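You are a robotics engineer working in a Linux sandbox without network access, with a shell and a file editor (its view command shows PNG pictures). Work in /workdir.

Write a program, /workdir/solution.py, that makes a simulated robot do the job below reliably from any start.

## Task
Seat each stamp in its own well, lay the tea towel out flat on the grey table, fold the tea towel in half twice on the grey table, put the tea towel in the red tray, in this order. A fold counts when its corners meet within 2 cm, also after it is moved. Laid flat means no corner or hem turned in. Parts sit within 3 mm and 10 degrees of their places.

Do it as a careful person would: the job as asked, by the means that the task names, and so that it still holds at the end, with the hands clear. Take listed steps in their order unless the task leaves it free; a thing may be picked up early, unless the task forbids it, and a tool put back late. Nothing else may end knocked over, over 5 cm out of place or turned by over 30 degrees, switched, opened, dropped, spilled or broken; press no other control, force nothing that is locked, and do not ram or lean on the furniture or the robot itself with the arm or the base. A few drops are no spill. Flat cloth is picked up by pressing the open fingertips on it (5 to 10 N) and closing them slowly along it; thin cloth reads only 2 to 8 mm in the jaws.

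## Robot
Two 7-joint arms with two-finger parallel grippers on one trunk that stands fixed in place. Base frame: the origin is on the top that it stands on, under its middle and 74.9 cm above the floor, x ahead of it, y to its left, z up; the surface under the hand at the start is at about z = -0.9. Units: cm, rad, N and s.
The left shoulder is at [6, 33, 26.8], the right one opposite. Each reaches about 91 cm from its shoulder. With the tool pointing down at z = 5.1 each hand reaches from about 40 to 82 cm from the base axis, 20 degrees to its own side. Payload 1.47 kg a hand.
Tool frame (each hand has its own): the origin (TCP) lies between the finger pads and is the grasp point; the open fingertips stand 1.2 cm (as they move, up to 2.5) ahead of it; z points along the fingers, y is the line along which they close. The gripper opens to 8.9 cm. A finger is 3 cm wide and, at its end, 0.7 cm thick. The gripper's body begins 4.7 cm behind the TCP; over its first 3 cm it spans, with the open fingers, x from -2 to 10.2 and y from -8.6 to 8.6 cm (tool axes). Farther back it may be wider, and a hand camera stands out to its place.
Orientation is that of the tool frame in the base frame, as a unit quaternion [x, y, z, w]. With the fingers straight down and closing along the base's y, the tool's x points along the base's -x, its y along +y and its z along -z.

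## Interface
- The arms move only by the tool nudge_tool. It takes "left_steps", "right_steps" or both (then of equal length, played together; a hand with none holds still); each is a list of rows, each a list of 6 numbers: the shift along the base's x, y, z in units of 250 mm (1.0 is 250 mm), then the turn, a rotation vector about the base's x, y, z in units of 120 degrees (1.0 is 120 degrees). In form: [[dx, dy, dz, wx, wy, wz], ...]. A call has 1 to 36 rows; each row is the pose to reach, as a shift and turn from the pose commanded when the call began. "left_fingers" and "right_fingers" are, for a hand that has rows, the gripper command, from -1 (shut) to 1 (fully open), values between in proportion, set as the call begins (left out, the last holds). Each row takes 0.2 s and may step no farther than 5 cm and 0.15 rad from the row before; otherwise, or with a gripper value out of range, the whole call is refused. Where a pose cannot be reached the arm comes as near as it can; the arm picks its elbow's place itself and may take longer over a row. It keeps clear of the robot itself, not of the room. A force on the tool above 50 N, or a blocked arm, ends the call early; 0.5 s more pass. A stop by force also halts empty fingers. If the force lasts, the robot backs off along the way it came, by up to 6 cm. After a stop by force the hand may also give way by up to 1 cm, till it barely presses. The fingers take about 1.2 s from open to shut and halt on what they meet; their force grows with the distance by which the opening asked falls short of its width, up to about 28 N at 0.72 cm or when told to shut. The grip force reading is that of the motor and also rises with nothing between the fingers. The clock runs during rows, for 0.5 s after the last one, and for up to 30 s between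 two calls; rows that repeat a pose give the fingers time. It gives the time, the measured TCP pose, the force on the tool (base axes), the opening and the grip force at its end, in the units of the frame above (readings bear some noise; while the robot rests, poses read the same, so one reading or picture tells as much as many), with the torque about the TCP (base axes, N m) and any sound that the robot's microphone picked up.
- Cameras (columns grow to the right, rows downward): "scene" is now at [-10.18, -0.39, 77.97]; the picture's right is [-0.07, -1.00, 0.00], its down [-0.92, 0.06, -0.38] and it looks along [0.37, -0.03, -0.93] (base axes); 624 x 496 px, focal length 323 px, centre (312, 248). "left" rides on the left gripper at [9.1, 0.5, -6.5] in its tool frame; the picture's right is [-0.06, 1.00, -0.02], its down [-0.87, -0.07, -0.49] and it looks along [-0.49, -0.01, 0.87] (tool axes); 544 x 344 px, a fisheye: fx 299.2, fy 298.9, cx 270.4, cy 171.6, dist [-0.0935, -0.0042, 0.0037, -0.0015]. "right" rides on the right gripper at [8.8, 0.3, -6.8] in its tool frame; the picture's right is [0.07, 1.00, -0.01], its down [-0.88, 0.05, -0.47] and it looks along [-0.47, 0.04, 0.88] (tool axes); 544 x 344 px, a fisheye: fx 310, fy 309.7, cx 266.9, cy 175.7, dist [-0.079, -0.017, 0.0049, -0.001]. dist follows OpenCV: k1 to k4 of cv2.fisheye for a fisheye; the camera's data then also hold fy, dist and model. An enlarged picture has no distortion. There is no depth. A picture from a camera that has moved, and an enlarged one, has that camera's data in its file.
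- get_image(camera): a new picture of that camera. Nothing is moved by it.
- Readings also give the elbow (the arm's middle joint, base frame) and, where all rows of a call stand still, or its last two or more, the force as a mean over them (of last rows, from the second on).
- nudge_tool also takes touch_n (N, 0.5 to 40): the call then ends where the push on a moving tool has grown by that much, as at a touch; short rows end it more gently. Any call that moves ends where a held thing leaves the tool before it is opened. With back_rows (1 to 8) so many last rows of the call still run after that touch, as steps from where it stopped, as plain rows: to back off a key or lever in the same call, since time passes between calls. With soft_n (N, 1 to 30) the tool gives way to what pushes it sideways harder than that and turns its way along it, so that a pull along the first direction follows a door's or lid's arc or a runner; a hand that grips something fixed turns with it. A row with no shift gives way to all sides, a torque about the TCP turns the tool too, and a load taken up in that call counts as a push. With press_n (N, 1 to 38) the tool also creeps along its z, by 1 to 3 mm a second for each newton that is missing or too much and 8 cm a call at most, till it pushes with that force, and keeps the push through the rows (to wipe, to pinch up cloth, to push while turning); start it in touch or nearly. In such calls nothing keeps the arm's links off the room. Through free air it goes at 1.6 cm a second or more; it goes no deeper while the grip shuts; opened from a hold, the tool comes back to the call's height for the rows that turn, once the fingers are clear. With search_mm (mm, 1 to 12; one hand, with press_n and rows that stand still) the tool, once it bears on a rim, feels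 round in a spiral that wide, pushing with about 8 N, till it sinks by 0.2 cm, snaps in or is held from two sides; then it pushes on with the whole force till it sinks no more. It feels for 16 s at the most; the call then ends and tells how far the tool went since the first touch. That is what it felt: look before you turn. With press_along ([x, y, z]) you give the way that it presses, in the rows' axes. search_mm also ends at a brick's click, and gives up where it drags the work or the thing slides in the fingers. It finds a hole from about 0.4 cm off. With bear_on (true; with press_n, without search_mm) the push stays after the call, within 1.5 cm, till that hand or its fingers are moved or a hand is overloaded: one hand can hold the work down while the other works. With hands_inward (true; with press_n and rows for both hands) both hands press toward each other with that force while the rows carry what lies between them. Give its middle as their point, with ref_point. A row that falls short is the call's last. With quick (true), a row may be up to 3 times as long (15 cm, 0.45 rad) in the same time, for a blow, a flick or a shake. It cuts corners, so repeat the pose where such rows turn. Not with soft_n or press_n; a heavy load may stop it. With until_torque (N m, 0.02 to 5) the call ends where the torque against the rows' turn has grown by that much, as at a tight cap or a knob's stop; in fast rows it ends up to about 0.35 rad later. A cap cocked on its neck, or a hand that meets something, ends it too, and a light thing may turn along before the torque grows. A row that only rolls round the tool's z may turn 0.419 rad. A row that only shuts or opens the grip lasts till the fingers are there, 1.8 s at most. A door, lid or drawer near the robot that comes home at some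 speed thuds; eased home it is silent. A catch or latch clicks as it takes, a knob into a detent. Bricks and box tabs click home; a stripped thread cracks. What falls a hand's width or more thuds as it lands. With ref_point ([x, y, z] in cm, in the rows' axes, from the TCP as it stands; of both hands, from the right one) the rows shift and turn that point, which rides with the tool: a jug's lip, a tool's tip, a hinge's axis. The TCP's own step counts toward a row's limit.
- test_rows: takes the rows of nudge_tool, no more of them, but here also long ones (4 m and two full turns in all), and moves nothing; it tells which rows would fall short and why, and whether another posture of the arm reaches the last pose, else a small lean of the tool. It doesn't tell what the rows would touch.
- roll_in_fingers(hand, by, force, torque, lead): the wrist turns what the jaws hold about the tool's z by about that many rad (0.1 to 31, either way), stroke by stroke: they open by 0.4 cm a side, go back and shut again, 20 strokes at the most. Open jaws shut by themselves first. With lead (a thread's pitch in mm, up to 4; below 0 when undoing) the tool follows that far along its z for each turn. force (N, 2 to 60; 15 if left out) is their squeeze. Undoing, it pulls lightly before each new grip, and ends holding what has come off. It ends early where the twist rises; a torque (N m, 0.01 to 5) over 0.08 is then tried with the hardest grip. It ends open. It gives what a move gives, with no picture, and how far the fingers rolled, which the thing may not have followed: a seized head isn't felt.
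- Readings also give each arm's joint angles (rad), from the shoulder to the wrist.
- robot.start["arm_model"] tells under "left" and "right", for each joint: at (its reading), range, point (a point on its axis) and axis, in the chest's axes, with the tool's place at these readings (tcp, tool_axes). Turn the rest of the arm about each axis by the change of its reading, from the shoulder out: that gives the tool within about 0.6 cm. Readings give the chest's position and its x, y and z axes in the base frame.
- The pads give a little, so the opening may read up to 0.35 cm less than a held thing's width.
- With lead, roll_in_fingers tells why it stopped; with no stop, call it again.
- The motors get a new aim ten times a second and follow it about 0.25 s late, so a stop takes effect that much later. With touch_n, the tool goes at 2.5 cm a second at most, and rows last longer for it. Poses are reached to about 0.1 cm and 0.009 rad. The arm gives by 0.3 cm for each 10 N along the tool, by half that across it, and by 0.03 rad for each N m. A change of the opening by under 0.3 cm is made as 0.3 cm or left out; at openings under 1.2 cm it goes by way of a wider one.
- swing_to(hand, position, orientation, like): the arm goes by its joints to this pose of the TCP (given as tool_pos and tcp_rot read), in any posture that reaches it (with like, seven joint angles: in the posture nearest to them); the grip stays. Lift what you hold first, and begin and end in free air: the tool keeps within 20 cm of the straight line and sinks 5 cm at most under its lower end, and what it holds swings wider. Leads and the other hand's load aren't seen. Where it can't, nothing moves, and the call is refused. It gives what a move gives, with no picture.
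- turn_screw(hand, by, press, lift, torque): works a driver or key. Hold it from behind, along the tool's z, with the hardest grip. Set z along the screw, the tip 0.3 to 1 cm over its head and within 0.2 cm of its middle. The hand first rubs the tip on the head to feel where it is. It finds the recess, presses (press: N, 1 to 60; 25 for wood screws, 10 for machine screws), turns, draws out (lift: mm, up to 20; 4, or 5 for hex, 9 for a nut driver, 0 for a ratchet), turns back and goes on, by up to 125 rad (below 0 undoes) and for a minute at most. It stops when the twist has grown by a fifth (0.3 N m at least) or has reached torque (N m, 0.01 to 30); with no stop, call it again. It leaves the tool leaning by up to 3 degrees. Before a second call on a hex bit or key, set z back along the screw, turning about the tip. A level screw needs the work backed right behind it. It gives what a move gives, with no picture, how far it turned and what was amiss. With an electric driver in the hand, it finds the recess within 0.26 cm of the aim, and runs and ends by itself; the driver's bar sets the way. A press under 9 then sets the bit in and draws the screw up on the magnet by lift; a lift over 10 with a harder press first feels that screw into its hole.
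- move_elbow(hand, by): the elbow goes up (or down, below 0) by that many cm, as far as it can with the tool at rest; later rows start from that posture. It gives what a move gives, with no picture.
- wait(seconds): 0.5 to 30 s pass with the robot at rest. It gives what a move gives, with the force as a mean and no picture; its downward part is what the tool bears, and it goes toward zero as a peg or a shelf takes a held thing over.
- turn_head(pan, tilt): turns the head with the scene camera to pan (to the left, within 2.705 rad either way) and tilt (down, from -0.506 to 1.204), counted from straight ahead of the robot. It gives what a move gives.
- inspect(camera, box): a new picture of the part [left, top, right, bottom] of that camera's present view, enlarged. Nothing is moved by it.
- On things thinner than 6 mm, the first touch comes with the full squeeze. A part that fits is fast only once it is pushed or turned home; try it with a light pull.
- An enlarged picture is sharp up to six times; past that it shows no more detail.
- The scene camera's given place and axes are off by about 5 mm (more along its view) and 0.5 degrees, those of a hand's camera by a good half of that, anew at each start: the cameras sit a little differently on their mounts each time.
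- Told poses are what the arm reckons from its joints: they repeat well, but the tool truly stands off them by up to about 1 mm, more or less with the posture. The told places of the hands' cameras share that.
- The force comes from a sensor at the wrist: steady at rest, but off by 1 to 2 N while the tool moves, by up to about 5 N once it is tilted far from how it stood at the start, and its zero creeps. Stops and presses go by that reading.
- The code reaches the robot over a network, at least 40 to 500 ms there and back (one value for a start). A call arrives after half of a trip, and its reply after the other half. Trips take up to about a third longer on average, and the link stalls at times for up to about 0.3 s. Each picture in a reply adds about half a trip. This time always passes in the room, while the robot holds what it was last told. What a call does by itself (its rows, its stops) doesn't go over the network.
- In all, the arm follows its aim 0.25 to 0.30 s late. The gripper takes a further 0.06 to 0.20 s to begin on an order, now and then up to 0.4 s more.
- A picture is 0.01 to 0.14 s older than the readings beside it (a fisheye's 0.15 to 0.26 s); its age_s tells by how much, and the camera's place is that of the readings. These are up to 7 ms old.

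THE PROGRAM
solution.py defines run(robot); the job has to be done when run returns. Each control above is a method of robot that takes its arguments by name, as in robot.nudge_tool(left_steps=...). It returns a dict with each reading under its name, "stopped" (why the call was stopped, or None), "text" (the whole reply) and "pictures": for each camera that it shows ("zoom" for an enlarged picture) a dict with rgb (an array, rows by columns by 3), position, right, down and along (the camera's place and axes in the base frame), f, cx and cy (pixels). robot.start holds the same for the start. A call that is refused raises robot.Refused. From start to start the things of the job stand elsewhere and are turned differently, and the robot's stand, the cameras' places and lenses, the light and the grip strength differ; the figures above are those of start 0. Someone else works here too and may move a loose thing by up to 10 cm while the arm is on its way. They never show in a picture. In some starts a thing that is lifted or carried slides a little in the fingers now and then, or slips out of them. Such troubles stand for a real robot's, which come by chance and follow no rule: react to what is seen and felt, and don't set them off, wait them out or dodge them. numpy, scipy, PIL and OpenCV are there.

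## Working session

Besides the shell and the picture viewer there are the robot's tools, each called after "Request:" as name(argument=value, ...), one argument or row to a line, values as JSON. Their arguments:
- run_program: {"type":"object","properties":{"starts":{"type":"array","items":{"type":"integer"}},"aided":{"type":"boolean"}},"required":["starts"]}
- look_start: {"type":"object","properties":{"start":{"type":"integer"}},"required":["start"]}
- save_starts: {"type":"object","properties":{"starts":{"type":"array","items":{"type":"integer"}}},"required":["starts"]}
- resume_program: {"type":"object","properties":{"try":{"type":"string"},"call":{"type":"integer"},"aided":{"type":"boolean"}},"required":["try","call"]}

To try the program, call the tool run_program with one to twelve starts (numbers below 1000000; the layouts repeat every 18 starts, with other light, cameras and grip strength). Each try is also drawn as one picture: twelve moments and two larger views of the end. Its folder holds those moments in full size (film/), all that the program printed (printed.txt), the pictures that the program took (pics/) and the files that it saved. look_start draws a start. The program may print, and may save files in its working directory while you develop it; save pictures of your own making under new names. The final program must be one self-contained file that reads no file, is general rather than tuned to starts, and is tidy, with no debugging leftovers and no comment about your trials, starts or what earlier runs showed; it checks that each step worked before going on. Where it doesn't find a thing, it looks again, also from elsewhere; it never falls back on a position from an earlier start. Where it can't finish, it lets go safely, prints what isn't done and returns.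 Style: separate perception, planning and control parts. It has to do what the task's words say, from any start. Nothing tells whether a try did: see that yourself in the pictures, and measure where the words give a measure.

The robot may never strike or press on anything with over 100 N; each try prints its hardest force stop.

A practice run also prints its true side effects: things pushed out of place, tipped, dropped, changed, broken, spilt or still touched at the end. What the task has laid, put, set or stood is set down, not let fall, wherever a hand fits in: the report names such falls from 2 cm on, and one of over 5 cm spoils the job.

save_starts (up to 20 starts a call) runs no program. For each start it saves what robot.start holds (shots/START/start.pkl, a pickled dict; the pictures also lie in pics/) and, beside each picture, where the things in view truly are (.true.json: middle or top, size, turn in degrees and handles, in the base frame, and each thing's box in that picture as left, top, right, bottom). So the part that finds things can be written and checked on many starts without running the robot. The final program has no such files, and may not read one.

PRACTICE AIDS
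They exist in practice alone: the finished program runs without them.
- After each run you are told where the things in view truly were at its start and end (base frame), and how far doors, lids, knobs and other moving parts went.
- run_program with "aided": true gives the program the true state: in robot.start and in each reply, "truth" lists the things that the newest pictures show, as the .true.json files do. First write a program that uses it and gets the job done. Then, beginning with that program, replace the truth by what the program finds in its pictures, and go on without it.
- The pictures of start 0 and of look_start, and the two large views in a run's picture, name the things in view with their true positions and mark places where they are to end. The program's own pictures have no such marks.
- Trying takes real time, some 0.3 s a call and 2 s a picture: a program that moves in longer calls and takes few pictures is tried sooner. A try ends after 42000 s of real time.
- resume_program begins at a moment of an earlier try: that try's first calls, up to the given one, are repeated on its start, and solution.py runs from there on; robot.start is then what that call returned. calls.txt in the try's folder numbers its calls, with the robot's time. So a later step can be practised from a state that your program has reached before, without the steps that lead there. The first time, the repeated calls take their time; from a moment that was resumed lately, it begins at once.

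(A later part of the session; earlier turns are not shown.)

```bash
cd /workdir; grep TEST runs/009_start*/log.txt | sed 's/runs.009_start//; s/.log.txt:TEST//' | sort -k2,2 -s | sed "s/('.*) score//"
```

```text
11 A  0.72 err 0.3 dt 1.8 w 0.23 g 27.8 Fz 6.7 lifted w 0.23 dz 5.8 rel [-2.95  0.09  1.56]
15 A  0.81 err 0.2 dt 2.2 w 0.07 g 27.9 Fz 6.7 lifted w 0.07 dz 4.0 rel [-2.65 -0.44  3.25]
2 A  0.90 err 0.4 dt 1.4 w 0.0 g 22.3 Fz 0.1 lifted w 0.0 dz 0.1 rel [-3.73  0.27  7.66]
3 A  0.48 err 0.7 dt 1.8 w 0.23 g 28.0 Fz 6.9 lifted w 0.23 dz 6.3 rel [-2.01  0.08  0.98]
4 A  0.90 err 0.4 dt 1.7 w 0.0 g 21.6 Fz -0.5 lifted w 0.0 dz 0.1 rel [-3.83  0.25  7.62]
9 A  0.74 err 0.5 dt 2.5 w 0.21 g 28.1 Fz 6.7 lifted w 0.21 dz 5.4 rel [-2.53  0.03  2.1 ]
10 B  0.89 err 0.2 dt 1.9 w 0.0 g 20.3 Fz 0.7 lifted w 0.0 dz 0.1 rel [-4.68 -0.09  7.86]
14 B  0.89 err 0.1 dt 1.7 w 0.0 g 20.0 Fz -0.2 lifted w 0.0 dz 0.1 rel [-4.78  0.11  7.67]
15 B  0.37 err 0.9 dt 2.1 w 0.23 g 27.8 Fz 5.9 lifted w 0.23 dz 4.9 rel [-2.68 -0.03  2.59]
3 B  0.67 err 0.4 dt 5.8 w 0.32 g 4.9 Fz 5.9 lifted w 0.32 dz 6.9 rel [-2.82  0.15  0.34]
9 B  0.66 err 1.0 dt 2.2 w 0.25 g 28.4 Fz 7.1 lifted w 0.25 dz 6.1 rel [-2.21  0.04  1.46]
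11 C  0.89 err 0.2 dt 7.6 w 0.29 g 11.1 Fz 5.2 lifted w 0.29 dz 6.1 rel [-3.64  0.83  1.35]
14 C  0.71 err 0.9 dt 7.3 w 0.09 g 24.8 Fz 6.6 lifted w 0.09 dz 4.6 rel [-3.2  -0.09  2.71]
15 C  0.46 err 0.7 dt 11.4 w 0.28 g 3.5 Fz 4.9 lifted w 0.28 dz 4.6 rel [-3.22 -0.35  2.83]
2 C  0.90 err 0.0 dt 2.8 w 0.0 g 22.3 Fz 0.1 lifted w 0.0 dz 0.1 rel [-4.82 -1.87  7.63]
3 C  0.47 err 0.7 dt 7.3 w 0.23 g 27.6 Fz 4.2 lifted w 0.23 dz 6.7 rel [-2.51  0.03  0.57]
4 C  0.89 err 0.3 dt 11.8 w 0.0 g 0.3 Fz 5.1 lifted w 0.0 dz 0.1 rel [-4.55 -0.08  7.22]
9 C  0.34 err 0.6 dt 12.1 w 0.29 g 8.0 Fz 4.9 lifted w 0.29 dz 6.2 rel [-2.88  0.04  1.31]
10 D  0.89 err 0.2 dt 2.0 w 0.0 g 22.2 Fz 0.2 lifted w 0.0 dz 0.1 rel [-0.06  3.35  7.6 ]
11 D  0.76 err 1.0 dt 1.8 w 0.0 g 22.4 Fz 2.3 lifted w 0.0 dz 0.4 rel [0.56 3.13 7.13]
14 D  0.88 err 0.1 dt 1.8 w 0.0 g 18.8 Fz -0.1 lifted w 0.0 dz 0.1 rel [0.12 3.49 7.71]
15 D  0.70 err 0.7 dt 1.7 w 0.0 g 21.4 Fz 0.2 lifted w 0.0 dz 0.1 rel [0.75 2.82 7.54]
2 D  0.89 err 0.1 dt 1.6 w 0.0 g 22.4 Fz 0.1 lifted w 0.0 dz 0.1 rel [0.03 3.42 7.55]
3 D  0.41 err 0.8 dt 1.6 w 0.0 g 22.1 Fz -0.1 lifted w 0.0 dz 0.8 rel [1.   2.65 6.92]
4 D  0.89 err 0.2 dt 2.0 w 0.0 g 22.5 Fz -0.1 lifted w 0.0 dz 0.1 rel [-0.16  3.37  7.63]
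10 E  0.87 err 0.4 dt 1.9 w 0.0 g 20.9 Fz 0.1 lifted w 0.0 dz 0.1 rel [0.2  4.26 7.75]
11 E  0.31 err 0.5 dt 2.3 w 0.12 g 28.0 Fz 5.1 lifted w 0.12 dz 4.2 rel [0.66 1.78 3.26]
2 E  0.90 err 0.1 dt 1.4 w 0.0 g 22.7 Fz 0.0 lifted w 0.0 dz 0.1 rel [-0.05  4.55  7.83]
3 E  0.75 err 0.7 dt 5.7 w 0.04 g 0.9 Fz 6.2 lifted w 0.0 dz 0.5 rel [0.66 3.92 6.89]
4 E  0.88 err 0.4 dt 1.8 w 0.0 g 22.7 Fz 0.0 lifted w 0.0 dz 0.1 rel [-0.21  4.43  7.8 ]
9 E  0.87 err 0.3 dt 2.1 w 0.0 g 22.2 Fz 0.7 lifted w 0.0 dz 0.1 rel [0.36 4.44 7.67]
10 F  0.89 err 0.2 dt 2.1 w 0.0 g 20.9 Fz 0.3 lifted w 0.0 dz 0.1 rel [-2.84 -2.89  7.62]
11 F  0.72 err 11.2 dt 1.8 w 0.0 g 22.5 Fz 5.6 lifted w 0.0 dz 0.7 rel [8.89 2.76 6.73]
14 F  0.77 err 0.8 dt 2.2 w 0.12 g 25.6 Fz 5.9 lifted w 0.12 dz 4.6 rel [2.01 0.42 2.78]
15 F  0.51 err 0.5 dt 1.9 w 0.21 g 28.1 Fz 7.3 lifted w 0.21 dz 4.4 rel [-2.19 -0.89  3.18]
2 F  0.87 err 0.7 dt 1.6 w 0.0 g 22.5 Fz 0.0 lifted w 0.0 dz 0.1 rel [3.59 2.05 7.75]
4 F  0.88 err 0.5 dt 2.0 w 0.0 g 22.3 Fz -0.2 lifted w 0.0 dz 0.1 rel [-2.78 -2.8   7.52]
9 F  0.28 err 0.6 dt 2.4 w 0.25 g 28.1 Fz 6.3 lifted w 0.25 dz 6.0 rel [-3.18 -0.13  1.58]
10 G  0.90 err 0.2 dt 3.7 w 0.0 g 22.7 Fz 0.5 lifted w 0.0 dz 0.1 rel [-3.17 -3.16  7.67]
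11 G  0.49 err 0.2 dt 3.8 w 0.23 g 27.9 Fz 5.8 lifted w 0.23 dz 3.6 rel [1.4  1.08 3.81]
14 G  0.86 err 0.8 dt 7.9 w 0.24 g 3.9 Fz 6.3 lifted w 0.2 dz 4.7 rel [-2.4   0.12  2.5 ]
15 G  0.77 err 0.5 dt 7.8 w 0.64 g 7.7 Fz 7.1 lifted w 0.16 dz 3.9 rel [-3.14 -1.17  3.5 ]
2 G  0.87 err 0.6 dt 3.2 w 0.0 g 22.3 Fz 0.1 lifted w 0.0 dz 0.1 rel [3.6  1.89 7.69]
4 G  0.89 err 0.4 dt 7.7 w 0.07 g 0.6 Fz 0.8 lifted w 0.04 dz 0.1 rel [-3.11 -2.56  7.61]
9 G  0.84 err 0.9 dt 11.9 w 0.25 g 11.6 Fz 5.0 lifted w 0.25 dz 5.4 rel [-2.11 -0.02  2.13]
10 H  0.89 err 0.3 dt 7.9 w 0.12 g 0.1 Fz 0.1 lifted w 0.0 dz 0.1 rel [-2.68 -4.38  7.6 ]
11 H  0.85 err 1.2 dt 7.6 w 0.29 g 6.3 Fz 4.1 lifted w 0.29 dz 4.3 rel [2.82 1.67 3.24]
14 H  0.88 err 0.2 dt 2.8 w 0.0 g 20.4 Fz -0.2 lifted w 0.0 dz 0.1 rel [-2.89 -3.62  7.64]
15 H  0.64 err 0.6 dt 7.0 w 0.23 g 6.6 Fz 0.4 lifted w 0.23 dz 3.7 rel [-1.6  -0.11  4.19]
2 H  0.89 err 0.2 dt 3.1 w 0.0 g 22.6 Fz 5.8 lifted w 0.0 dz 0.1 rel [3.99 2.13 7.22]
3 H  0.82 err 0.6 dt 7.7 w 0.27 g 7.2 Fz 5.2 lifted w 0.27 dz 3.8 rel [2.24 0.82 3.6 ]
4 H  0.84 err 0.3 dt 3.3 w 0.0 g 23.2 Fz 0.2 lifted w 0.0 dz 0.1 rel [-2.64 -4.28  7.64]
10 I  0.90 err 0.2 dt 11.0 w 0.08 g 28.0 Fz 4.7 lifted w 0.08 dz 5.3 rel [-2.55  0.06  2.16]
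14 I  0.87 err 0.2 dt 10.0 w 0.2 g 24.9 Fz 2.4 lifted w 0.2 dz 5.4 rel [-2.57  0.03  2.05]
15 I  0.45 err 0.6 dt 13.7 w 0.28 g 5.4 Fz 2.9 lifted w 0.28 dz 4.9 rel [-2.05 -0.01  2.66]
3 I  0.86 err 0.4 dt 14.5 w 0.23 g 6.0 Fz 4.0 lifted w 0.23 dz 6.0 rel [-2.16 -0.    1.5 ]
4 I  0.88 err 0.5 dt 10.5 w 0.23 g 28.2 Fz 3.2 lifted w 0.23 dz 5.8 rel [-2.19 -0.05  1.72]
9 I  0.87 err 0.3 dt 10.2 w 0.25 g 5.1 Fz 2.8 lifted w 0.25 dz 5.8 rel [-2.74 -0.08  1.9 ]
10 J  0.89 err 0.3 dt 3.3 w 0.0 g 20.6 Fz 0.3 lifted w 0.0 dz 0.1 rel [-2.93 -2.13  7.76]
11 J  0.83 err 0.4 dt 7.6 w 0.0 g 22.2 Fz 5.3 lifted w 0.0 dz 0.6 rel [3.17 1.6  6.81]
14 J  0.89 err 0.3 dt 2.7 w 0.0 g 20.6 Fz -0.3 lifted w 0.0 dz 0.1 rel [-2.84 -2.02  7.68]
2 J  0.88 err 0.6 dt 7.1 w 0.03 g 0.1 Fz 1.7 lifted w 0.03 dz 0.1 rel [2.6  1.84 7.49]
3 J  0.37 err 0.4 dt 7.1 w 0.04 g 1.3 Fz 2.9 lifted w 0.0 dz 0.1 rel [2.33 3.5  7.38]
9 J  0.84 err 0.2 dt 3.5 w 0.0 g 22.8 Fz 2.2 lifted w 0.0 dz 0.1 rel [-3.24 -1.99  7.62]
```

```bash
cd /workdir && ls -la . dev && cat dev/core.py
```

```text
.:
total 56
drwxr-xr-x  8 agent agent  4096 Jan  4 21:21 .
drwxr-xr-x 22 root  root   4096 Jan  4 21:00 ..
drwxr-xr-x  2 agent agent  4096 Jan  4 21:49 dev
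drwxr-xr-x  2 agent agent  4096 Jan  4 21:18 out
drwxr-xr-x  2 agent agent  4096 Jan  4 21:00 pics
drwxr-xr-x 35 agent agent  4096 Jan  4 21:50 runs
drwxr-xr-x 26 agent agent  4096 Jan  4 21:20 shots
-rw-r--r--  1 agent agent 17380 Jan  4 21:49 solution.py
drwxr-xr-x  3 agent agent  4096 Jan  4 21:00 start0

dev:
total 72
drwxr-xr-x 2 agent agent 4096 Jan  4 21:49 .
drwxr-xr-x 8 agent agent 4096 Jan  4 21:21 ..
-rw-r--r-- 1 agent agent 6067 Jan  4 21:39 cloth.py
-rw-r--r-- 1 agent agent 6289 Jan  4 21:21 core.py
-rw-r--r-- 1 agent agent  320 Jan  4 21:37 dm.py
-rw-r--r-- 1 agent agent 1537 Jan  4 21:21 e1.py
-rw-r--r-- 1 agent agent 1457 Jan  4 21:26 e2.py
-rw-r--r-- 1 agent agent 2214 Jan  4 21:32 e3.py
-rw-r--r-- 1 agent agent 1267 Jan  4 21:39 e4.py
-rw-r--r-- 1 agent agent 2326 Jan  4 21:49 e5.py
-rw-r--r-- 1 agent agent 2698 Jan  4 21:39 ex.py
-rw-r--r-- 1 agent agent  763 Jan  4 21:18 mont.py
-rw-r--r-- 1 agent agent  742 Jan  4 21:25 rp.py
-rw-r--r-- 1 agent agent  579 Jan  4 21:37 t1.py
-rw-r--r-- 1 agent agent  965 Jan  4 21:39 t2.py
-rw-r--r-- 1 agent agent 1080 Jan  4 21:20 tab.py
import numpy as np, cv2, pickle, time
from scipy.spatial.transform import Rotation as Rot

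SHOULDER = {"left": np.array([6.0, 33.0]), "right": np.array([6.0, -33.0])}
UP = np.array([0, 0, 1.0])
def wrap(a): return (a + np.pi) % (2 * np.pi) - np.pi
def unit(v):
    v = np.asarray(v, float); return v / np.linalg.norm(v)
def xyz(p, z): return np.array([p[0], p[1], z], float)
def down(yaw, lean=(0, 0)):
    """lean: horizontal direction toward which the fingers point, length = angle."""
    c, s = np.cos(yaw), np.sin(yaw)
    m = np.array([[c, s, 0], [s, -c, 0], [0, 0, -1.0]])
    return Rot.from_rotvec([lean[1], -lean[0], 0]).as_matrix() @ m
def yaw_lean(m):
    z = m[:, 2]
    h = np.hypot(z[0], z[1])
    lean = z[:2] / max(h, 1e-9) * np.arctan2(h, -z[2])
    x = Rot.from_rotvec([-lean[1], lean[0], 0]).apply(m[:, 0])
    return np.arctan2(x[1], x[0]), lean
def azimuth(h, p):
    d = np.asarray(p[:2]) - SHOULDER[h]; return np.arctan2(d[1], d[0])

class View:
    def __init__(s, p):
        s.rgb = np.asarray(p["rgb"]) if "rgb" in p else None
        s.pos = np.array(p["position"], float)
        s.R = np.array([p["right"], p["down"], p["along"]], float)
        s.f = np.array([p["f"], p.get("fy", p["f"])], float); s.c = np.array([p["cx"], p["cy"]], float)
        s.dist = np.array(p["dist"], float) if p.get("model") == "fisheye" else None
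    def project(s, P):
        q = (np.asarray(P, float) - s.pos) @ s.R.T
        if s.dist is None: return q[..., :2] / q[..., 2:] * s.f + s.c
        r = np.maximum(np.hypot(q[..., 0], q[..., 1]), 1e-9); t = np.arctan2(r, q[..., 2])
        td = t * (1 + sum(k * t ** (2 * i + 2) for i, k in enumerate(s.dist)))
        return q[..., :2] * (td / r)[..., None] * s.f + s.c
    def rays(s, px):
        n = (np.asarray(px, float) - s.c) / s.f
        if s.dist is None: q = np.concatenate([n, np.ones(n.shape[:-1] + (1,))], -1)
        else:
            td = np.maximum(np.linalg.norm(n, axis=-1), 1e-9); t = td.copy()
            for _ in range(12): t = td / (1 + sum(k * t ** (2 * i + 2) for i, k in enumerate(s.dist)))
            q = np.concatenate([n * (np.sin(t) / td)[..., None], np.cos(t)[..., None]], -1)
        q = q @ s.R
        return q / np.linalg.norm(q, axis=-1, keepdims=True)
    def on_plane(s, px, z):
        d = s.rays(px); return s.pos + d * ((z - s.pos[2]) / d[..., 2])[..., None]

class Bot:
    def __init__(s, robot):
        s.r = robot; s.st = dict(robot.start); s.n = 0; s.truth = robot.start.get("truth")
        if "left_tool_pos" not in s.st: s.call("wait", seconds=0.5)
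    def call(s, name, **k):
        r = getattr(s.r, name)(**k); s.n += 1
        if "left_tool_pos" in r: s.st = r
        if r.get("truth"): s.truth = r["truth"]
        if r.get("stopped") and "touch_n" not in k: print("  call", s.n, "stopped:", r["stopped"])
        return r
    def thing(s, name): return next((t for t in s.truth if t["name"] == name), None)
    def pos(s, h): return np.array(s.st[h + "_tool_pos"], float)
    def rot(s, h): return Rot.from_quat(s.st[h + "_tcp_rot"]).as_matrix()
    def width(s, h): return s.st[h + "_grip_width"]
    def force(s, h): return np.array(s.st[h + "_wrist_force"], float)
    def say(s, h, tag=""):
        print(f"[{s.n} t={s.st['t']}] {tag} {h} p={s.pos(h)} w={s.width(h)} g={s.st[h+'_grasp_force']} F={s.force(h)} q={s.st[h+'_joint angles']}")
    def path(s, h, p, yaw=None, lean=None, n=None, step=4.5):
        p0 = s.pos(h); y0, l0 = yaw_lean(s.rot(h)); p = np.array(p, float)
        l1 = l0 if lean is None else np.array(lean, float)
        if yaw is None: y1 = y0
        else:
            a0, a1 = azimuth(h, p0), azimuth(h, p)
            j7 = s.st[h + "_joint angles"][6] * (1 if h == "left" else -1)
            y0 = a0 + j7 + wrap(y0 - a0 - j7); y1 = a1 + wrap(yaw - a1)
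        if n is None:
            n = int(max(1, np.ceil(np.linalg.norm(p - p0) / step), np.ceil((abs(y1 - y0) + np.linalg.norm(l1 - l0)) / 0.135)))
        return [(p0 + (p - p0) * u, down(y0 + (y1 - y0) * u, l0 + (l1 - l0) * u)) for u in np.arange(1, n + 1) / n]
    def play(s, paths, fingers=None, **k):
        n = max(len(v) for v in paths.values())
        paths = {h: list(v) + [v[-1]] * (n - len(v)) for h, v in paths.items()}
        base = {h: (s.pos(h), s.rot(h)) for h in paths}
        i = 0
        while i < n:
            j = min(n, i + 36); a = {}
            for h, v in paths.items():
                for m in range(i, j):
                    if Rot.from_matrix(v[m][1] @ base[h][1].T).magnitude() > 2.05: j = m; break
            for h, v in paths.items():
                p0, r0 = base[h]
                a[h + "_steps"] = [[float(x) for x in np.r_[(p - p0) / 25, Rot.from_matrix(m @ r0.T).as_rotvec() / np.radians(120)]] for p, m in v[i:j]]
                if fingers and h in fingers: a[h + "_fingers"] = float(np.clip(fingers[h] / 8.9 * 2 - 1, -1, 1))
                base[h] = v[j - 1]
            r = s.call("nudge_tool", **a, **k)
            if r["stopped"]: break
            i = j
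        return r
    def go(s, h, p, yaw=None, lean=None, w=None, step=4.5, **k):
        return s.play({h: s.path(h, p, yaw, lean, step=step)}, None if w is None else {h: w}, **k)
    def go2(s, goals, w=None, step=4.5, **k):
        n = max(len(s.path(h, *g, step=step)) for h, g in goals.items())
        return s.play({h: s.path(h, *g, n=n) for h, g in goals.items()}, None if w is None else {h: w for h in goals}, **k)
    def hold(s, hs, w=None, n=1, **k):
        a = {}
        for h in ([hs] if isinstance(hs, str) else hs):
            a[h + "_steps"] = [[0.0] * 6] * n
            if w is not None: a[h + "_fingers"] = float(np.clip(w / 8.9 * 2 - 1, -1, 1))
        return s.call("nudge_tool", **a, **k)
    def image(s, cam): return View(s.call("get_image", camera=cam)["pictures"][cam])
    def zoom(s, cam, box): return View(s.call("inspect", camera=cam, box=[int(b) for b in box])["pictures"]["zoom"])
    def zoom_at(s, cam, P, radius, v=None):
        v = v or s.image(cam); c = v.project(P); r = radius * v.f[0] / np.linalg.norm(np.array(P) - v.pos)
        H, W = v.rgb.shape[:2]
        b = [max(0, c[0] - r), max(0, c[1] - r), min(W, c[0] + r), min(H, c[1] + r)]
        if b[2] - b[0] < 8 or b[3] - b[1] < 8: return None
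        return s.zoom(cam, b)
```

```bash
cd /workdir && cat dev/cloth.py dev/ex.py && cat dev/e5.py
```

```text
from scipy import ndimage as ndi

def disc(r):
    n = max(1, int(round(r))); return cv2.getStructuringElement(cv2.MORPH_ELLIPSE, (2 * n + 1, 2 * n + 1))
def morph(m, op, r): return cv2.morphologyEx(m.astype(np.uint8), op, disc(r)) > 0
def cross2(a, b): return a[..., 0] * b[..., 1] - a[..., 1] * b[..., 0]
def heading(v): return np.arctan2(v[1], v[0])
def direction(a): return np.array([np.cos(a), np.sin(a)])

class Plan:
    """A picture laid onto the level plane z: rows run along x, columns along y."""
    def __init__(s, view, z, lo, hi, res):
        s.lo, s.res, s.z, s.view = np.array(lo, float), res, z, view
        xs, ys = (np.arange(lo[i], hi[i], res) for i in (0, 1))
        s.xy = np.stack(np.meshgrid(xs, ys, indexing="ij"), -1)
        P = np.dstack([s.xy, np.full(s.xy.shape[:2], z)])
        px = view.project(P).astype(np.float32)
        H, W = view.rgb.shape[:2]
        s.seen = (px > 1).all(-1) & (px[..., 0] < W - 2) & (px[..., 1] < H - 2) & ((P - view.pos) @ view.R[2] > 0)
        s.rgb = cv2.remap(cv2.GaussianBlur(view.rgb.astype(np.float32), (0, 0), 0.6), px[..., 0], px[..., 1], cv2.INTER_LINEAR)
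        L = np.log(s.rgb + 4)
        s.light = s.rgb.max(-1)
        s.seen &= s.light > 45
        u = (L[..., 0] + L[..., 1]) / 2 - L[..., 2]; v = L[..., 0] - L[..., 1]
        s.u, s.v = u, v
    def balance(s, grey=None):
        ok = s.seen & (np.abs(s.u) < 0.4) & (np.abs(s.v) < 0.25) & (s.light < 250)
        if grey is not None: ok &= (np.abs(s.u - grey[0]) < 0.035)
        if ok.sum() > 200:
            h, e = np.histogram(s.u[ok], 160, (-0.4, 0.4)); u0 = e[ndi.gaussian_filter1d(h.astype(float), 1).argmax()] + 0.0025
            near = ok & (np.abs(s.u - u0) < 0.015); grey = (np.median(s.u[near]), np.median(s.v[near]))
        s.yellow, s.red = s.u - grey[0], s.v - grey[1]
        return grey
    def cell(s, p): return (np.asarray(p)[..., :2] - s.lo) / s.res
    def sample(s, img, p):
        c = s.cell(p); return ndi.map_coordinates(img.astype(np.float32), [c[..., 0], c[..., 1]], order=1)
    def outline(s, mask):
        cs, _ = cv2.findContours(mask.astype(np.uint8), cv2.RETR_EXTERNAL, cv2.CHAIN_APPROX_NONE)
        c = max(cs, key=cv2.contourArea)[:, 0, ::-1] * s.res + s.lo
        c = ndi.gaussian_filter1d(c, 1.0, axis=0, mode="wrap")
        if cross2(c, np.roll(c, -1, 0)).sum() < 0: c = c[::-1]
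        c = np.vstack([c, c[:1]]); t = np.r_[0, np.cumsum(np.linalg.norm(np.diff(c, axis=0), axis=1))]
        u = np.arange(0, t[-1], 0.1)
        return np.c_[np.interp(u, t, c[:, 0]), np.interp(u, t, c[:, 1])]

def biggest(mask, weight=None):
    lab, n = ndi.label(mask)
    if n == 0: return mask
    return lab == 1 + np.argmax(ndi.sum(mask if weight is None else weight, lab, range(1, n + 1)))

def table_mask(pl):
    grey = pl.seen & (np.abs(pl.yellow) < 0.03) & (np.abs(pl.red) < 0.04)
    grey = biggest(morph(morph(grey, cv2.MORPH_CLOSE, 1), cv2.MORPH_OPEN, 0.6 / pl.res))
    hull = cv2.convexHull(np.argwhere(grey)[:, ::-1].astype(np.int32))
    return cv2.fillConvexPoly(np.zeros(grey.shape, np.uint8), hull, 1) > 0

def towel_mask(pl, allowed=None):
    red = pl.red > 0.45
    tray = morph(red, cv2.MORPH_OPEN, 3.0 / pl.res)
    tray = morph(morph(tray, cv2.MORPH_DILATE, 1.6 / pl.res) & (pl.red > 0.3), cv2.MORPH_DILATE, 0.45 / pl.res)
    ok = pl.seen & ~tray
    if allowed is not None: ok &= allowed
    cream = morph(ok & (pl.yellow > 0.04) & (pl.yellow < 0.25) & (np.abs(pl.red) < 0.1), cv2.MORPH_OPEN, 0.4 / pl.res)
    if not cream.any(): return cream
    tint = np.hypot(np.where(pl.yellow > 0, pl.yellow, 0.4 * pl.yellow), 0.6 * pl.red)
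    bright = np.log(pl.rgb.mean(-1) + 4)
    bare = morph(ok & (tint < 0.025) & (pl.light < 248), cv2.MORPH_CLOSE, 1) & ~morph(cream, cv2.MORPH_DILATE, 2.5 / pl.res)
    small = lambda a: cv2.GaussianBlur(cv2.resize(a.astype(np.float32), None, fx=pl.res, fy=pl.res, interpolation=cv2.INTER_AREA), (0, 0), 5)
    mean = bright[bare].mean() if bare.any() else bright.max()
    ground = cv2.resize((small(bright * bare) + 1e-4 * mean) / (small(bare) + 1e-4), bright.shape[::-1])
    score = tint / 0.045 + np.clip((bright - ground - 0.04) / 0.12, -0.3, 0.75) + (pl.light > 250) * 0.5
    m = ok & (score > 1)
    m = morph(m, cv2.MORPH_OPEN, 1)
    m = biggest(morph(m, cv2.MORPH_CLOSE, 0.25 / pl.res), cream)
    return ndi.binary_fill_holes(m)

def find_corners(pl, mask):
    c = pl.outline(mask); n = len(c); k = 20
    f, g = np.roll(c, -k, 0) - c, np.roll(c, k, 0) - c
    ang = np.arctan2(cross2(f, g), (f * g).sum(1)) % (2 * np.pi)
    out = []
    for i in np.flatnonzero((ang == ndi.minimum_filter1d(ang, 2 * k + 1, mode="wrap")) & (ang < 2.25)):
        sides = []
        for sgn in (1, -1):
            p = c[(i + sgn * np.arange(4, 36)) % n]; m = p.mean(0); d = np.linalg.svd(p - m)[2][0]
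            sides.append((m, d * np.sign(d @ (m - c[i]))))
        (m1, d1), (m2, d2) = sides
        tip = c[i]
        if abs(cross2(d1, d2)) > 0.3:
            x = m1 + d1 * cross2(m2 - m1, d2) / cross2(d1, d2)
            if np.linalg.norm(x - tip) < 0.7: tip = x
        s1, s2 = stripe_score(pl, tip, d1, d2), stripe_score(pl, tip, d2, d1)
        a, b = (d1, d2) if s1 > s2 else (d2, d1)
        out.append(dict(tip=tip, a=a, b=b, score=max(s1, s2), angle=np.degrees(np.arctan2(cross2(d1, d2), d1 @ d2))))
    return out

def stripe_score(pl, tip, a, b):
    """Likeness of the two red stripes running along a, beside the short hem."""
    t = np.arange(0.4, 4.4, 0.1); k = np.arange(0.4, 2.5, 0.3)
    r = np.clip(pl.sample(pl.red, tip + a * k[:, None, None] + b * t[None, :, None]), 0, 0.6)
    r = r - r.mean(); best = 0
    for shift in np.arange(-0.4, 0.41, 0.1):
        for scale in (0.85, 0.93, 1.0):
            for slope in (-0.2, -0.1, 0, 0.1, 0.2):
                x = (t[None] - shift - slope * (k[:, None] - 0.8)) / scale
                m = np.exp(-((x - 1.95) / 0.27) ** 2) + np.exp(-((x - 3.12) / 0.27) ** 2); m -= m.mean()
                best = max(best, (m * r).mean() / m.std() / (r.std() + 0.01))
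    return best
import builtins
_log = open("log.txt", "a")
def print(*a): builtins.print(*a, file=_log, flush=True)
np.set_printoptions(precision=2, suppress=True)
def mount(b, h):
    if not hasattr(b, "mounts"): b.mounts = {}
    if h not in b.mounts:
        v = b.image(h); R0 = b.rot(h); v.pos = R0.T @ (v.pos - b.pos(h)); v.R = v.R @ R0; b.mounts[h] = v
    return b.mounts[h]
def hand_zoom(b, h, P, radius):
    v = mount(b, h); q = b.rot(h).T @ (np.array(P) - b.pos(h))
    c = v.project(q); r = np.arctan(radius / np.linalg.norm(q - v.pos)) * v.f[0]
    return b.zoom(h, [max(0, c[0] - r), max(0, c[1] - r), min(544, c[0] + r), min(344, c[1] + r)])
def scene_zoom(b, lo=(8, -28), hi=(60, 28)):
    if not hasattr(b, "sv"): b.sv = b.image("scene")
    P = b.sv.project(np.array([[x, y, 0] for x in (lo[0], hi[0]) for y in (lo[1], hi[1])]))
    return b.zoom("scene", [*P.min(0), *P.max(0)])
def scene_corners(b, zt, tag=""):
    pl = Plan(scene_zoom(b), zt, (5, -30), (66, 40), 0.125); pl.balance()
    m = towel_mask(pl, morph(table_mask(pl), cv2.MORPH_ERODE, 3))
    cs = find_corners(pl, m); t = b.thing("tea towel")
    print(f"[{b.n} t={b.st['t']}]", tag, "truth", t["own_corners"], t["lies_open"], t["top_z"], "area", round(m.sum() * pl.res ** 2))
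    print("     seen", [(np.round(c["tip"], 1).tolist(), round(float(c["score"]), 2), int(np.sign(cross2(c["a"], c["b"])))) for c in cs])
    return cs
def refine(b, h, tip, zt):
    pl = Plan(hand_zoom(b, h, xyz(tip, zt), 9), zt, tip - 10, tip + 10, 0.08); pl.balance()
    cs = find_corners(pl, towel_mask(pl))
    c = min(cs, key=lambda c: np.linalg.norm(c["tip"] - tip) - 3 * c["score"])
    print("     refined", c["tip"], round(c["score"], 2), round(c["angle"])); return c
def shut(b, hs, press=6):
    hs = [hs] if isinstance(hs, str) else hs
    b.hold(hs, 0, 2, press_n=press)
    for h in hs: b.say(h, "shut")
    for h in hs:
        if b.st[h + "_grasp_force"] < 15:
            b.go(h, b.pos(h) + [0, 0, 0.25], w=0); b.hold(h, 0, 1); b.say(h, "reshut")
def pinch_corner(b, h, c, zt, flip=True, inset=2.6, w=3.0):
    def pose(c):
        d = unit(c["a"] + c["b"]); return c["tip"] + inset * d, heading(d) + np.pi * flip
    g, yaw = pose(c)
    b.go(h, xyz(g, zt + 12), yaw, (0, 0), w=w)
    c = refine(b, h, c["tip"], zt); g, yaw = pose(c)
    b.go(h, xyz(g, zt + 2.9), yaw, step=3)
    shut(b, h); return c
def stretch(b, most, n=3):
    l, r = b.pos("left"), b.pos("right"); u = unit(l - r); e = (most - np.linalg.norm(l - r)) / 2
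    res = b.go2({"left": (l + e * u,), "right": (r - e * u,)}, step=0.3, touch_n=n)
    print("stretch", np.linalg.norm(b.pos("left") - b.pos("right")), b.force("left"), b.force("right"), res["stopped"])
def run(robot):
    b = Bot(robot); h = "left"
    zt = b.thing("grey table")["top"][2]
    rng = np.random.default_rng(int(abs(b.pos(h)).sum() * 100))
    b.go2({"left": ([45, 15, 28], -1.0, (0, 0)), "right": ([40, -25, 25], 1.5, (0, 0))}, w=2)
    c = max(scene_corners(b, zt, "start"), key=lambda c: c["score"])
    d = unit(c["a"] + c["b"])
    b.go(h, xyz(c["tip"], zt + 12), -1.2)
    c = refine(b, h, c["tip"], zt); g = c["tip"] + 2 * d
    b.go(h, xyz(g, zt + 2.9), step=3); b.hold(h, None, 1, press_n=4)
    e = g - d * min(9, g[0] - 14) + [0, -2]
    b.go(h, xyz(e, b.pos(h)[2]), step=1.5, press_n=4)
    tip = c["tip"] + e - g
    V = dict(A=("bis", 3, 2.6, 0), B=("bis", 4.5, 3.4, 0), C=("bis", 4.5, 3.4, 1), D=("across", 5, 2.0, 0), E=("across", 4, 3.2, 0),
             F=("hem", 5, 2.0, 0), G=("hem", 5, 2.0, 1), H=("hem", 4, 2.8, 1), I=("bis", 3, 2.6, 2), J=("hem", 3.5, 1.3, 1))
    for k in rng.permutation(list(V))[:8]:
        kind, w, inset, mode = V[k]
        b.go(h, xyz(tip, zt + 13), w=w, step=3)
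        c = refine(b, h, tip, zt); tip = c["tip"]
        d = unit(c["a"] + c["b"]); C0 = np.array(b.thing("tea towel")["own_corners"][0])
        if kind == "bis": g, yaw = tip + inset * d, heading(d)
        if kind == "across": g, yaw = tip + inset * d, heading(d) - np.pi / 2
        if kind == "hem": g, yaw = tip + inset * c["b"] + 1.7 * c["a"], heading(c["a"])
        if np.cos(yaw + 0.6) < 0: yaw += np.pi
        b.go(h, xyz(g, zt + 2.9), yaw, step=3); t0 = b.st["t"]
        if mode == 0: b.hold(h, 0, 1, press_n=6)
        if mode == 1: b.hold(h, 1.3, 1, press_n=6); w1 = b.width(h); b.hold(h, 0, 1)
        if mode == 2:
            for x in (2.4, 1.8, 1.25): b.hold(h, x, 1, press_n=6)
            b.hold(h, 0, 1, press_n=3)
        t1 = b.st["t"]; res = (b.width(h), b.st[h + "_grasp_force"], b.force(h)[2])
        p = b.pos(h)
        b.go(h, p + np.r_[1.5 * d, 5], step=2); hand_zoom(b, h, b.pos(h) - [0, 0, 2.5], 5)
        C1 = np.array(b.thing("tea towel")["own_corners"][0]); w2 = b.width(h); rel = b.rot(h).T @ (C1 - b.pos(h))
        print("TEST", k, V[k], f"score {c['score']:.2f} err {np.linalg.norm(tip-C0[:2]):.1f} dt {t1-t0:.1f} w {res[0]} g {res[1]} Fz {res[2]} lifted w {w2} dz {C1[2]-zt:.1f} rel {rel}")
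        b.go(h, p + np.r_[-0.8 * d, 0.3], step=2); b.hold(h, 5, 1)
```

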